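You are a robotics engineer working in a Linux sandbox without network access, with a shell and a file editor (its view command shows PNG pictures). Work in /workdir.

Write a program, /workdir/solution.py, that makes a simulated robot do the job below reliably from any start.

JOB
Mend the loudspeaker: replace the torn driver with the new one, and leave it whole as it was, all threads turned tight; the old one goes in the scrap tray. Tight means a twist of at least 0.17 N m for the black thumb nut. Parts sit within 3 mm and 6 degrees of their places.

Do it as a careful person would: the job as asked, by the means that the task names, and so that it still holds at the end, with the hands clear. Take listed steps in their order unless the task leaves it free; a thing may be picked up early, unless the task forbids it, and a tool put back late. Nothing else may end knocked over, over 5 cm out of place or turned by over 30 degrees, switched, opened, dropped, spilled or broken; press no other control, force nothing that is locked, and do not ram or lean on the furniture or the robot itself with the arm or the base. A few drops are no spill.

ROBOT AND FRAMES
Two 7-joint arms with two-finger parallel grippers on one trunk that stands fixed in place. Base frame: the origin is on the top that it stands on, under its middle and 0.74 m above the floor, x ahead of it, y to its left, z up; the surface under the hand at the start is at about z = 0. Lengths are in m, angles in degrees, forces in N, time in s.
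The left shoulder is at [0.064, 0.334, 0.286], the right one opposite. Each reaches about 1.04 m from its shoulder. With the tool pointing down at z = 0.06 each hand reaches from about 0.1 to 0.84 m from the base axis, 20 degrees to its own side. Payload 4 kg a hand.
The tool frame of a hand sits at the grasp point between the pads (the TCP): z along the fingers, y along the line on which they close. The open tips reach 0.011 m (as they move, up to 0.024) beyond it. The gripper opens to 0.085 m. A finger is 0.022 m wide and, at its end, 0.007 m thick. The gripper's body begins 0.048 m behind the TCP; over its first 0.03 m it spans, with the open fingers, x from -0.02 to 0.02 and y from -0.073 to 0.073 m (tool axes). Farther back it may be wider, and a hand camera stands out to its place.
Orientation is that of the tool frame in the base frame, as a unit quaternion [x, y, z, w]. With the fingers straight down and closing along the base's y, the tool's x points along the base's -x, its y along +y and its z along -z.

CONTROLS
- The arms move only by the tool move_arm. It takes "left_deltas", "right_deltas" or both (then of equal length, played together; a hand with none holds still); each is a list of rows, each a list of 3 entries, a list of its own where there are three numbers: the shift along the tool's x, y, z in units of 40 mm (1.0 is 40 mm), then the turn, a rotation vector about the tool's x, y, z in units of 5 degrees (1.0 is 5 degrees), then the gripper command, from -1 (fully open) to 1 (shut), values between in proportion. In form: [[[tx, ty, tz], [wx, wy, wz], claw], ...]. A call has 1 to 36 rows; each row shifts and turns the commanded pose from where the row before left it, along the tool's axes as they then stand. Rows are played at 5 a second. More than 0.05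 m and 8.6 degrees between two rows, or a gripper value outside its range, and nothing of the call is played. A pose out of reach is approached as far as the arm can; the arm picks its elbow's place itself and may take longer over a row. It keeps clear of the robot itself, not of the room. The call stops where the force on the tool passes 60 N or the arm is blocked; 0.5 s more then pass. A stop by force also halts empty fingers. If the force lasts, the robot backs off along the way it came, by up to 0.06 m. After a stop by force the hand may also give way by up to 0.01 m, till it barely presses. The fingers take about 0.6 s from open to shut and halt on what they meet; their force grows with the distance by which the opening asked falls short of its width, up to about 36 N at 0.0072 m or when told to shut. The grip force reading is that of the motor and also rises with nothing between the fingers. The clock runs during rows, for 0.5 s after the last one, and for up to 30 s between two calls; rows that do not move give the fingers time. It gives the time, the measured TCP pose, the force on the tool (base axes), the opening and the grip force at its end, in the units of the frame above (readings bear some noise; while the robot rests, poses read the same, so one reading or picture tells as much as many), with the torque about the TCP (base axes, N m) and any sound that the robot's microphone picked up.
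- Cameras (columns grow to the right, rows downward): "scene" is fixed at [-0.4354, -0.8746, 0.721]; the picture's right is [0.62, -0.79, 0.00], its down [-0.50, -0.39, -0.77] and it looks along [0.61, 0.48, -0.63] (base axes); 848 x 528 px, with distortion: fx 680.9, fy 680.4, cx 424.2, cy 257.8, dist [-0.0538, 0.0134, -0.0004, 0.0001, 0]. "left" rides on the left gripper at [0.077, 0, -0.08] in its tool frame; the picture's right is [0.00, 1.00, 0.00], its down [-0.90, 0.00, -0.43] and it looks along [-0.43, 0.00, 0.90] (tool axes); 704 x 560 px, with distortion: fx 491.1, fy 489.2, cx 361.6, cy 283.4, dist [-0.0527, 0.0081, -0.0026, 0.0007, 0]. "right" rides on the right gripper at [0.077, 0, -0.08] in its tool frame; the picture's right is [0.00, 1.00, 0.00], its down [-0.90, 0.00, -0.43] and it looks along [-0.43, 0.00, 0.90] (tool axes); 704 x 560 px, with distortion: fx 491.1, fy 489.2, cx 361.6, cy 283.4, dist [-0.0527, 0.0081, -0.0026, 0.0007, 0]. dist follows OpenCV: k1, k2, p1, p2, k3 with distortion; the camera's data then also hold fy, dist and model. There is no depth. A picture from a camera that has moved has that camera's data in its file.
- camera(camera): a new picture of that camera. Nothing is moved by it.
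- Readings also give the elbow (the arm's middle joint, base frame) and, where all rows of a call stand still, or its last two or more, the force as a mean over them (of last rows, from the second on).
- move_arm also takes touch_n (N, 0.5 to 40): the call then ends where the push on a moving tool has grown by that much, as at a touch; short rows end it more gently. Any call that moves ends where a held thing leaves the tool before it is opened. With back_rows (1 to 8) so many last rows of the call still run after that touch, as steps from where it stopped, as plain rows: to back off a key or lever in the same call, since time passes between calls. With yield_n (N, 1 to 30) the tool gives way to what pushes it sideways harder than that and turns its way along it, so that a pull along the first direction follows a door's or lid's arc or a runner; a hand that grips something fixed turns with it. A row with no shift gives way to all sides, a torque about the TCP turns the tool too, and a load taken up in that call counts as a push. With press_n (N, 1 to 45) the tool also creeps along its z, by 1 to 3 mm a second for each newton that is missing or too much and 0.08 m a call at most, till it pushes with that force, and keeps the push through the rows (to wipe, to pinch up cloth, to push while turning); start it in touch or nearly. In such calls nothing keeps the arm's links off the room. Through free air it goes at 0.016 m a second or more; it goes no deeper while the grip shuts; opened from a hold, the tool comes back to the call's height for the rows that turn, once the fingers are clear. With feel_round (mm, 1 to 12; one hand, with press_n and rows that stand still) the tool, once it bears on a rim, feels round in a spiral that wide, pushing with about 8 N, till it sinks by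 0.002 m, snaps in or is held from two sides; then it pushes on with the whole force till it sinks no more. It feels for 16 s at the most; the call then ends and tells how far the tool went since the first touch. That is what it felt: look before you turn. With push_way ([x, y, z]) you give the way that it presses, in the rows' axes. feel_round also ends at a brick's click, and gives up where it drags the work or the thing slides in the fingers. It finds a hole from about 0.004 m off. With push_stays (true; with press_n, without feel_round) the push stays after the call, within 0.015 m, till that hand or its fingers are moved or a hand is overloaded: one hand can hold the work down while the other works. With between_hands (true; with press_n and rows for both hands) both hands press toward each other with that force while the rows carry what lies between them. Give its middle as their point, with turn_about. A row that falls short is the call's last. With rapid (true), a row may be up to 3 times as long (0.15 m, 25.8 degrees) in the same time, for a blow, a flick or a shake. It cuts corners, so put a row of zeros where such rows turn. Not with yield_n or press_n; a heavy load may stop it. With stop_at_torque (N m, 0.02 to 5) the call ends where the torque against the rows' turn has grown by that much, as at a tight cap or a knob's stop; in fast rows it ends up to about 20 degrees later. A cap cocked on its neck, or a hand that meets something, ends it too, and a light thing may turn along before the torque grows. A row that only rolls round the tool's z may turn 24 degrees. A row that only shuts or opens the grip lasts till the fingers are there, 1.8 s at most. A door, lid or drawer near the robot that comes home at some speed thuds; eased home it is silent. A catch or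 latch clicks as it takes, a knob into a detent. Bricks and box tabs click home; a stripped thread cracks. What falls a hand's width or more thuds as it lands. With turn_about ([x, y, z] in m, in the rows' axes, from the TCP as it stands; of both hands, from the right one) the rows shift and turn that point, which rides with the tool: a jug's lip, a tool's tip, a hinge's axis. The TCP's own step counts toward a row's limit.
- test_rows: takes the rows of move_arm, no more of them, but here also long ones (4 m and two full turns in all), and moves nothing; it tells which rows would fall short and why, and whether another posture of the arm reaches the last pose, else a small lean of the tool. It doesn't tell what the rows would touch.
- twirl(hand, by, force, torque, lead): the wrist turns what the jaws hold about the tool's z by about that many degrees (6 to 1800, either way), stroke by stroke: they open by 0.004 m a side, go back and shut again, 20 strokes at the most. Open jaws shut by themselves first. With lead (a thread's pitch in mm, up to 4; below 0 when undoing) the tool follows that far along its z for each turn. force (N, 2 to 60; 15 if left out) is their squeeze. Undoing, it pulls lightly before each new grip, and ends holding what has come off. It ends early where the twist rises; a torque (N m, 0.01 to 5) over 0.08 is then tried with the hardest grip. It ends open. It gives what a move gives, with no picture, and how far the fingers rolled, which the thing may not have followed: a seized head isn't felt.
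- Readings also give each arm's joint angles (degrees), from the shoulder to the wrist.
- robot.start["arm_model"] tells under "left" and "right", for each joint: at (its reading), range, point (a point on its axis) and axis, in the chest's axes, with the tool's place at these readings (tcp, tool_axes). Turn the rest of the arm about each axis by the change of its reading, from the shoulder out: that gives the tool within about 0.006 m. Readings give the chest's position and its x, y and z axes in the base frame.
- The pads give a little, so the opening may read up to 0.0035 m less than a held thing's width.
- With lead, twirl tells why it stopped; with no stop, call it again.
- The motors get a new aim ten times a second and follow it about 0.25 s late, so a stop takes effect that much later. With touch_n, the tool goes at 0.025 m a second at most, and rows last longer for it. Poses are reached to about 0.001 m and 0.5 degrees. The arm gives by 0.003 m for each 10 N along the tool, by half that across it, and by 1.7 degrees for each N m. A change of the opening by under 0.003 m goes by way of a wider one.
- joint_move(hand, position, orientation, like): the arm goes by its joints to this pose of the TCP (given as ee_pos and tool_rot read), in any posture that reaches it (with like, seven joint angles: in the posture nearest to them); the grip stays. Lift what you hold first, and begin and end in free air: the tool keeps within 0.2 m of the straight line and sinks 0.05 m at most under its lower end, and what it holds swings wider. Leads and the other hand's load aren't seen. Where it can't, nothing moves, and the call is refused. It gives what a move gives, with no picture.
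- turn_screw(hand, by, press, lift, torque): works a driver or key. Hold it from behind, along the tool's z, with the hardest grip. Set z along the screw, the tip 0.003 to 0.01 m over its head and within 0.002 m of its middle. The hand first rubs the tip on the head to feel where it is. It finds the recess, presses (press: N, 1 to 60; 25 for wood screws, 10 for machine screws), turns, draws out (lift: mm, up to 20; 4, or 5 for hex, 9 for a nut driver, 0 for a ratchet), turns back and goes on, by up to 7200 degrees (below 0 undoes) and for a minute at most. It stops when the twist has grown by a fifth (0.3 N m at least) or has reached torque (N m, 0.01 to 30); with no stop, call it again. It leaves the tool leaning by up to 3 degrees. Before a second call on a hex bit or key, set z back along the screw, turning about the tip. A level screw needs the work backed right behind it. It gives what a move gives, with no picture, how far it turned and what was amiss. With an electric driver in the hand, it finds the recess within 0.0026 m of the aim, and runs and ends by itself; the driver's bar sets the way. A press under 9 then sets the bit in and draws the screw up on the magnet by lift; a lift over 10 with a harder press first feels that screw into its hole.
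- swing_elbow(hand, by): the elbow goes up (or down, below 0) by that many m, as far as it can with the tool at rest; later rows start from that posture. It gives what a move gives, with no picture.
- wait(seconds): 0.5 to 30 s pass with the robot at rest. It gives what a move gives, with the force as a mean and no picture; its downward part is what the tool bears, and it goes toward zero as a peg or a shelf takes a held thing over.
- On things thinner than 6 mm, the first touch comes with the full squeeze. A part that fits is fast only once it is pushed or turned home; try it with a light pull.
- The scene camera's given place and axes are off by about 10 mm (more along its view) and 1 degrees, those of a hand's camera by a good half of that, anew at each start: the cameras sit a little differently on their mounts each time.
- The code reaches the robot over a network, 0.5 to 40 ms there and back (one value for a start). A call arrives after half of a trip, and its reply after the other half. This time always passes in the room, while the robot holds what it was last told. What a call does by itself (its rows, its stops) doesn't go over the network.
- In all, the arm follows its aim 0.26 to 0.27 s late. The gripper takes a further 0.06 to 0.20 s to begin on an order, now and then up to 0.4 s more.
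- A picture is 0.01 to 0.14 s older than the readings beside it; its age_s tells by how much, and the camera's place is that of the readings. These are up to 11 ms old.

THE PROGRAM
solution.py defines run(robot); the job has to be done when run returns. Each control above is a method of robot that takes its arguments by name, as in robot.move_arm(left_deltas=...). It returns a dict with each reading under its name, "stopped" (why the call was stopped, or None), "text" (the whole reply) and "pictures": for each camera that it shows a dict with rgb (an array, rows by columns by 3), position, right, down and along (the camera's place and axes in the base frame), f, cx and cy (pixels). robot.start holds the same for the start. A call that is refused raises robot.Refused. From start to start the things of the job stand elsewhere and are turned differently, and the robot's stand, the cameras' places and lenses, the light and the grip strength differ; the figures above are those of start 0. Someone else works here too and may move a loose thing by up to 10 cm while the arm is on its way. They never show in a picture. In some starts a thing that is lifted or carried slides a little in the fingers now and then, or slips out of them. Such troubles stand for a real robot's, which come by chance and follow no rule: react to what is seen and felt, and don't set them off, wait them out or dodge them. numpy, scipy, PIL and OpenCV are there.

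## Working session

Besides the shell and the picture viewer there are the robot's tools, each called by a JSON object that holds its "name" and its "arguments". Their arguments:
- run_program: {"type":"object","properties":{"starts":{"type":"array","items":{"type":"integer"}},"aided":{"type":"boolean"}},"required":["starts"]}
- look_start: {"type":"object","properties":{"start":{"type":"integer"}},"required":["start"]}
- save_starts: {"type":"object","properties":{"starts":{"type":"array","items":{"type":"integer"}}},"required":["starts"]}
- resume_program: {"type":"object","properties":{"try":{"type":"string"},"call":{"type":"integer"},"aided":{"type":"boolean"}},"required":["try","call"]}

Start 0 reads:
time_s: 0.0
left_ee_pos: [0.4575, -0.0444, 0.3776]
left_tool_rot: [0.0, 1.0, 0.0, -0.001]
left_ft_force: [-0.8, 0.2, -0.6]
left_wrist_torque: [0.01, 0.01, -0.02]
left_gripper_width: 0.0854
left_finger_force: 0.1
left_joint angles: [45.8, 34.1, 6.4, 46.3, -3.7, 99.8, 138.9]
left_elbow: [0.2323, 0.1627, 0.6341]
right_ee_pos: [0.4553, -0.5863, 0.3004]
right_tool_rot: [0.0, 1.0, 0.0, 0.0]
right_ft_force: [0.2, -0.9, 0.0]
right_wrist_torque: [-0.01, -0.01, -0.03]
right_gripper_width: 0.0853
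right_finger_force: 0.1
right_joint angles: [-11.5, 24.5, 33.7, 79.8, -13.5, 79.7, -134.9]
right_elbow: [0.2326, -0.371, 0.6665]
chest position: [-0.0001, -0.0001, 0.2858]
chest axes: [[1.0, -0.0004, 0.0], [0.0004, 1.0, 0.0], [0.0, 0.0, 1.0]]
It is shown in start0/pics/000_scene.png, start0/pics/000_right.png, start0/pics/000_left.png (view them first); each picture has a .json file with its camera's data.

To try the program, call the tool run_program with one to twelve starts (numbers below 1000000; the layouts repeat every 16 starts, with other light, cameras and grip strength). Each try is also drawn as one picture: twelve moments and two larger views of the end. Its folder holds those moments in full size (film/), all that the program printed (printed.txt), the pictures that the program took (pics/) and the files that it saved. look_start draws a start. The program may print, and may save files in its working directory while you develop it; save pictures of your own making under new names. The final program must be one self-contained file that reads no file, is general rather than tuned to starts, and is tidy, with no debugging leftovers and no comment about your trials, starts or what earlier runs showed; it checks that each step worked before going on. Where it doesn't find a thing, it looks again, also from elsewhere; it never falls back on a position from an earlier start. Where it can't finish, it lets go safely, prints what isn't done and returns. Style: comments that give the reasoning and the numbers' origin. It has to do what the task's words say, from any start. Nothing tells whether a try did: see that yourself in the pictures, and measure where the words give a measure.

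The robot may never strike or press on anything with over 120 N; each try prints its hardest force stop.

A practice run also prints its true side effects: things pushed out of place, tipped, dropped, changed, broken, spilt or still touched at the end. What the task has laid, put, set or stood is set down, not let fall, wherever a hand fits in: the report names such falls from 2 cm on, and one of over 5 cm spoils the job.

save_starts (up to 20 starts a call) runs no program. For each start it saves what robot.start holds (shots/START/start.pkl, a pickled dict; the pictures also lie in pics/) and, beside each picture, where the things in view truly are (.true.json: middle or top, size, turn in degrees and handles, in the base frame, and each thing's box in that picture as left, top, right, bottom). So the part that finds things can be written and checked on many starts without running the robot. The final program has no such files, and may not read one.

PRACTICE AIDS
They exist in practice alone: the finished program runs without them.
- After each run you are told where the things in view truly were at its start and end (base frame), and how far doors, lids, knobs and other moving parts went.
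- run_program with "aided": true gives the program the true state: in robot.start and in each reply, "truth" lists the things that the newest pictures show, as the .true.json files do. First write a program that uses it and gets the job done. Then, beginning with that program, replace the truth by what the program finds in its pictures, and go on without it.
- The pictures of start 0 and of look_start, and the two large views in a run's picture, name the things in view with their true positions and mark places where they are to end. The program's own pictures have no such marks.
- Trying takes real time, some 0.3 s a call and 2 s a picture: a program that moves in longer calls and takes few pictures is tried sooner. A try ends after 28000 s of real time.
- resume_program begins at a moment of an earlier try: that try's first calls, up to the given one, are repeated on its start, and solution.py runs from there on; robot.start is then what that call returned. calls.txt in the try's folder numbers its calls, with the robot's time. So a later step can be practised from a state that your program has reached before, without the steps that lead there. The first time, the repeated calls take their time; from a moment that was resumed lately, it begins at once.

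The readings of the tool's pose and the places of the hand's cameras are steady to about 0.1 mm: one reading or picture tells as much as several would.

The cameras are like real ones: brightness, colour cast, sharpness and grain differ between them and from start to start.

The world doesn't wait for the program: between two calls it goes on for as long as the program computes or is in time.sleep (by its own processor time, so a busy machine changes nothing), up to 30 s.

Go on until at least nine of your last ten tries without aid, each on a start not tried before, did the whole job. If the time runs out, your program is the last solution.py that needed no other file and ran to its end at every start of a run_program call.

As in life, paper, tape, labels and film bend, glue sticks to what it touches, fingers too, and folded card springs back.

```bash
cd /workdir; ls -laR . | head -50; cat start0/pics/*.json; nproc; free -g; python3 -c "import cv2, scipy, numpy; print(cv2.__version__, scipy.__version__, numpy.__version__)"
```

```text
.:
total 16
drwxr-xr-x  4 agent agent 4096 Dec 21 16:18 .
drwxr-xr-x 22 root  root  4096 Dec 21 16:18 ..
drwxr-xr-x  2 agent agent 4096 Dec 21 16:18 pics
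drwxr-xr-x  3 agent agent 4096 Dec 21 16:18 start0

./pics:
total 8
drwxr-xr-x 2 agent agent 4096 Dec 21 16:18 .
drwxr-xr-x 4 agent agent 4096 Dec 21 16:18 ..

./start0:
total 12
drwxr-xr-x 3 agent agent 4096 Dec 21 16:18 .
drwxr-xr-x 4 agent agent 4096 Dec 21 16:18 ..
drwxr-xr-x 2 agent agent 4096 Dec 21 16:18 pics

./start0/pics:
total 1456
drwxr-xr-x 2 agent agent   4096 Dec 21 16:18 .
drwxr-xr-x 3 agent agent   4096 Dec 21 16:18 ..
-rw-r--r-- 1 agent agent    275 Jan  1  1970 000_left.json
-rw-r--r-- 1 agent agent 388948 Jan  1  1970 000_left.png
-rw-r--r-- 1 agent agent    274 Jan  1  1970 000_right.json
-rw-r--r-- 1 agent agent 428203 Jan  1  1970 000_right.png
-rw-r--r-- 1 agent agent    278 Jan  1  1970 000_scene.json
-rw-r--r-- 1 agent agent 647570 Jan  1  1970 000_scene.png
{"position": [0.381, -0.0441, 0.4569], "right": [0.0011, 1.0, -0.002], "down": [0.9027, -0.0001, 0.4302], "along": [0.4302, -0.0023, -0.9027], "f": 491.1, "cx": 361.6, "cy": 283.4, "fy": 489.2, "dist": [-0.0527, 0.0081, -0.0026, 0.0007, 0], "model": "radial", "age_s": 0.023}{"position": [0.379, -0.5851, 0.38], "right": [0.0011, 1.0, -0.0019], "down": [0.9022, -0.0001, 0.4313], "along": [0.4313, -0.0022, -0.9022], "f": 491.1, "cx": 361.6, "cy": 283.4, "fy": 489.2, "dist": [-0.0527, 0.0081, -0.0026, 0.0007, 0], "model": "radial", "age_s": 0.054}{"position": [-0.4354, -0.8746, 0.721], "right": [0.6151, -0.7885, 0.0], "down": [-0.5006, -0.3905, -0.7726], "along": [0.6092, 0.4752, -0.6349], "f": 680.9, "cx": 424.2, "cy": 257.8, "fy": 680.4, "dist": [-0.0538, 0.0134, -0.0004, 0.0001, 0], "model": "radial", "age_s": 0.106}2
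               total        used        free      shared  buff/cache   available
Mem:               3           0           3           0           0           3
Swap:              0           0           0
4.12.0 1.16.1 2.3.5
```

View /workdir/start0/pics/000_scene.png

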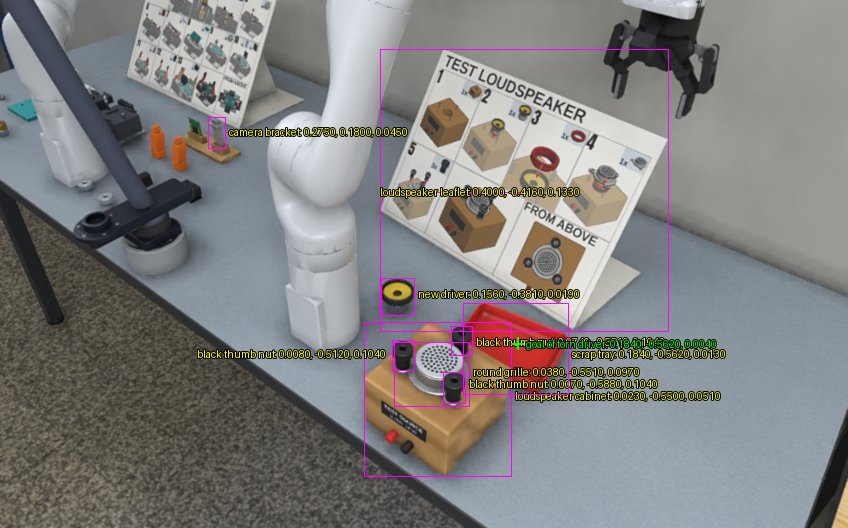

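View /workdir/start0/pics/000_right.png

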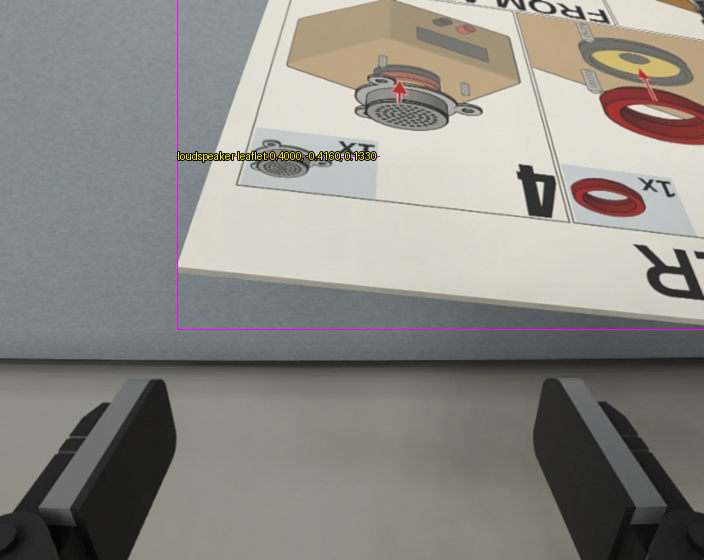

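View /workdir/start0/pics/000_left.png

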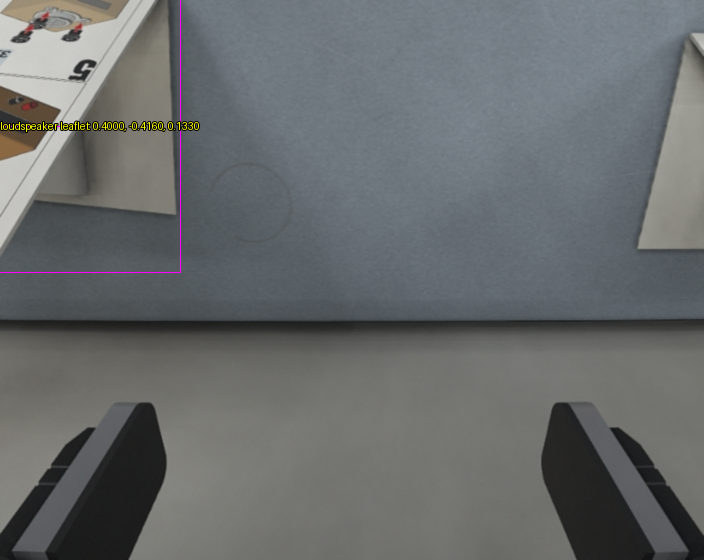

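{"name": "save_starts", "arguments": {"starts": [0,1,2,3,4,5,6,7,8,9,10,11,12,13,14,15]}}

```text
shots/0: start.pkl, pics/000_scene.true.json, pics/000_right.true.json, pics/000_left.true.json
shots/1: start.pkl, pics/000_scene.true.json, pics/000_right.true.json, pics/000_left.true.json
shots/2: start.pkl, pics/000_scene.true.json, pics/000_right.true.json, pics/000_left.true.json
shots/3: start.pkl, pics/000_scene.true.json, pics/000_right.true.json, pics/000_left.true.json
shots/4: start.pkl, pics/000_scene.true.json, pics/000_right.true.json, pics/000_left.true.json
shots/5: start.pkl, pics/000_scene.true.json, pics/000_right.true.json, pics/000_left.true.json
shots/6: start.pkl, pics/000_scene.true.json, pics/000_right.true.json, pics/000_left.true.json
shots/7: start.pkl, pics/000_scene.true.json, pics/000_right.true.json, pics/000_left.true.json
shots/8: start.pkl, pics/000_scene.true.json, pics/000_right.true.json, pics/000_left.true.json
shots/9: start.pkl, pics/000_scene.true.json, pics/000_right.true.json, pics/000_left.true.json
shots/10: start.pkl, pics/000_scene.true.json, pics/000_right.true.json, pics/000_left.true.json
shots/11: start.pkl, pics/000_scene.true.json, pics/000_right.true.json, pics/000_left.true.json
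shots/12: start.pkl, pics/000_scene.true.json, pics/000_right.true.json, pics/000_left.true.json
shots/13: start.pkl, pics/000_scene.true.json, pics/000_right.true.json, pics/000_left.true.json
shots/14: start.pkl, pics/000_scene.true.json, pics/000_right.true.json, pics/000_left.true.json
shots/15: start.pkl, pics/000_scene.true.json, pics/000_right.true.json, pics/000_left.true.json
```

```bash
cd /workdir; ls shots/0 shots/0/pics; cat shots/0/pics/000_scene.true.json; echo; python3 -c "
import pickle
s=pickle.load(open('shots/0/start.pkl','rb'))
for k,v in s.items():
    if k=='pictures':
        for c,p in v.items(): print(c,{a:(b if a!='rgb' else b.shape) for a,b in p.items()})
    else: print(k,repr(v))
"
python3 -c "
import cv2,numpy as np
ims=[cv2.imread(f'shots/{i}/pics/000_scene.png') for i in range(16)]
print([i.shape for i in ims])
ims=[cv2.resize(i,(848,528)) for i in ims]
for k in range(4):
    a=ims[4*k:4*k+4]
    cv2.imwrite(f'pics/m{k}.png',np.vstack([np.hstack(a[:2]),np.hstack(a[2:])]))
"
```

```text
shots/0:
pics
start.pkl

shots/0/pics:
000_left.json
000_left.png
000_left.true.json
000_right.json
000_right.png
000_right.true.json
000_scene.json
000_scene.png
000_scene.true.json
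{"time_s": 0.0, "things": [{"name": "loudspeaker cabinet", "centre": [0.023, -0.55, 0.051], "size": [0.13, 0.144, 0.102], "yaw": -91.0, "tilt": 0, "foot_top_z": [0.0, 0.102], "box": [364, 322, 511, 476]}, {"name": "new driver", "centre": [0.156, -0.381, 0.019], "size": [0.05, 0.05, 0.037], "yaw": -56.0, "tilt": 0, "foot_top_z": [0.0, 0.037], "box": [381, 278, 414, 315]}, {"name": "round grille", "centre": [0.038, -0.551, 0.097], "size": [0.097, 0.092, 0.024], "yaw": -91.0, "tilt": 0, "foot_top_z": [0.085, 0.109], "box": [394, 342, 469, 406]}, {"name": "black thumb nut", "centre": [0.074, -0.551, 0.104], "size": [0.025, 0.025, 0.03], "yaw": -91.0, "tilt": 0, "foot_top_z": [0.089, 0.119], "box": [451, 326, 472, 355]}, {"name": "black thumb nut", "centre": [0.007, -0.588, 0.104], "size": [0.025, 0.025, 0.03], "yaw": -91.0, "tilt": 0, "foot_top_z": [0.089, 0.119], "box": [443, 372, 465, 403]}, {"name": "black thumb nut", "centre": [0.008, -0.512, 0.104], "size": [0.025, 0.025, 0.03], "yaw": -91.0, "tilt": 0, "foot_top_z": [0.089, 0.119], "box": [392, 340, 414, 370]}, {"name": "scrap tray", "top": [0.184, -0.562, 0.004], "size": [0.13, 0.1], "yaw": 98.0}, {"name": "loudspeaker leaflet", "centre": [0.4, -0.416, 0.133], "size": [0.42, 0.193, 0.265], "yaw": -97.0, "tilt": 0, "foot_top_z": [0.0, 0.265], "box": [380, 49, 668, 331]}, {"name": "scrap tray", "centre": [0.184, -0.562, 0.013], "size": [0.14, 0.11, 0.025], "yaw": 98.0, "tilt": 0, "foot_top_z": [0.0, 0.025], "box": [463, 303, 568, 394]}, {"name": "camera bracket", "centre": [0.275, 0.18, 0.045], "size": [0.028, 0.018, 0.073], "yaw": -90.0, "tilt": 0, "foot_top_z": [0.008, 0.081], "box": [208, 117, 225, 148]}]}
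stopped None
text 'time_s: 0.0\nleft_ee_pos: [0.4575, -0.0444, 0.3776]\nleft_tool_rot: [0.0, 1.0, 0.0, -0.001]\nleft_ft_force: [-0.8, 0.2, -0.6]\nleft_wrist_torque: [0.01, 0.01, -0.02]\nleft_gripper_width: 0.0854\nleft_finger_force: 0.1\nleft_joint angles: [45.8, 34.1, 6.4, 46.3, -3.7, 99.8, 138.9]\nleft_elbow: [0.2323, 0.1627, 0.6341]\nright_ee_pos: [0.4553, -0.5863, 0.3004]\nright_tool_rot: [0.0, 1.0, 0.0, 0.0]\nright_ft_force: [0.2, -0.9, 0.0]\nright_wrist_torque: [-0.01, -0.01, -0.03]\nright_gripper_width: 0.0853\nright_finger_force: 0.1\nright_joint angles: [-11.5, 24.5, 33.7, 79.8, -13.5, 79.7, -134.9]\nright_elbow: [0.2326, -0.371, 0.6665]\nchest position: [-0.0001, -0.0001, 0.2858]\nchest axes: [[1.0, -0.0004, 0.0], [0.0004, 1.0, 0.0], [0.0, 0.0, 1.0]]'
time_s 0.0
left_ee_pos [0.4575, -0.0444, 0.3776]
left_tool_rot [0.0, 1.0, 0.0, -0.001]
left_ft_force [-0.8, 0.2, -0.6]
left_wrist_torque [0.01, 0.01, -0.02]
left_gripper_width 0.0854
left_finger_force 0.1
left_joint angles [45.8, 34.1, 6.4, 46.3, -3.7, 99.8, 138.9]
left_elbow [0.2323, 0.1627, 0.6341]
right_ee_pos [0.4553, -0.5863, 0.3004]
right_tool_rot [0.0, 1.0, 0.0, 0.0]
right_ft_force [0.2, -0.9, 0.0]
right_wrist_torque [-0.01, -0.01, -0.03]
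right_gripper_width 0.0853
right_finger_force 0.1
right_joint angles [-11.5, 24.5, 33.7, 79.8, -13.5, 79.7, -134.9]
right_elbow [0.2326, -0.371, 0.6665]
chest position [-0.0001, -0.0001, 0.2858]
chest axes [[1.0, -0.0004, 0.0], [0.0004, 1.0, 0.0], [0.0, 0.0, 1.0]]
scene {'position': array([-0.4354, -0.8746,  0.721 ]), 'right': array([ 0.6151, -0.7885,  0.    ]), 'down': array([-0.5006, -0.3905, -0.7726]), 'along': array([ 0.6092,  0.4752, -0.6349]), 'f': 680.9, 'cx': 424.2, 'cy': 257.8, 'fy': 680.4, 'dist': array([-0.0538,  0.0134, -0.0004,  0.0001,  0.    ]), 'model': 'radial', 'age_s': 0.106, 'rgb': (528, 848, 3)}
right {'position': array([ 0.379 , -0.5851,  0.38  ]), 'right': array([ 0.0011,  1.    , -0.0019]), 'down': array([ 9.022e-01, -1.000e-04,  4.313e-01]), 'along': array([ 0.4313, -0.0022, -0.9022]), 'f': 491.1, 'cx': 361.6, 'cy': 283.4, 'fy': 489.2, 'dist': array([-0.0527,  0.0081, -0.0026,  0.0007,  0.    ]), 'model': 'radial', 'age_s': 0.054, 'rgb': (560, 704, 3)}
left {'position': array([ 0.381 , -0.0441,  0.4569]), 'right': array([ 0.0011,  1.    , -0.002 ]), 'down': array([ 9.027e-01, -1.000e-04,  4.302e-01]), 'along': array([ 0.4302, -0.0023, -0.9027]), 'f': 491.1, 'cx': 361.6, 'cy': 283.4, 'fy': 489.2, 'dist': array([-0.0527,  0.0081, -0.0026,  0.0007,  0.    ]), 'model': 'radial', 'age_s': 0.023, 'rgb': (560, 704, 3)}
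arm_model {'left': {'at': [45.75, 34.05, 6.36, 46.28, -3.66, 99.84, 138.92], 'range': [[-175.0, 175.0], [-126.0, 126.0], [-175.0, 175.0], [2.0, 145.0], [-175.0, 175.0], [-117.0, 117.0], [-175.0, 175.0]], 'point': [[0.06, 0.33, -0.1283], [0.0638, 0.3338, 0.0], [0.1506, 0.2538, 0.1743], [0.2287, 0.1646, 0.3483], [0.3793, 0.0248, 0.3834], [0.4579, -0.044, 0.4014], [0.4576, -0.0441, 0.234]], 'axis': [[0.0, 0.0, -1.0], [0.7163, 0.6978, 0.0], [0.3907, -0.4011, 0.8285], [0.6479, 0.7592, 0.062], [0.7426, -0.6477, 0.1704], [0.6574, 0.7536, -0.0008], [-0.001, -0.0002, -1.0]], 'slides': [False, False, False, False, False, False, False], 'tcp': [0.4575, -0.0442, 0.0919], 'tool_axes': [[-1.0, 0.0003, 0.001], [0.0003, 1.0, -0.0002], [-0.001, -0.0002, -1.0]]}, 'right': {'at': [-11.46, 24.49, 33.66, 79.76, -13.5, 79.75, -134.91], 'range': [[-175.0, 175.0], [-126.0, 126.0], [-175.0, 175.0], [2.0, 145.0], [-175.0, 175.0], [-117.0, 117.0], [-175.0, 175.0]], 'point': [[0.06, -0.33, -0.1283], [0.0589, -0.3353, 0.0], [0.1432, -0.3588, 0.1915], [0.2328, -0.3716, 0.3815], [0.3818, -0.5124, 0.3429], [0.4555, -0.5861, 0.3241], [0.4556, -0.586, 0.1566]], 'axis': [[0.0, 0.0, 1.0], [0.1986, 0.9801, 0.0], [-0.4063, 0.0824, -0.91], [0.6597, 0.7156, -0.2298], [-0.6944, 0.6973, 0.1779], [0.7086, 0.7057, 0.0], [0.0, 0.0001, 1.0]], 'slides': [False, False, False, False, False, False, False], 'tcp': [0.4556, -0.586, 0.0146], 'tool_axes': [[-1.0, 0.0004, 0.0], [0.0004, 1.0, -0.0001], [0.0, -0.0001, -1.0]]}}
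[(528, 848, 3), (528, 848, 3), (528, 848, 3), (528, 848, 3), (528, 848, 3), (528, 848, 3), (528, 848, 3), (528, 848, 3), (528, 848, 3), (528, 848, 3), (528, 848, 3), (528, 848, 3), (528, 848, 3), (528, 848, 3), (528, 848, 3), (528, 848, 3)]
```

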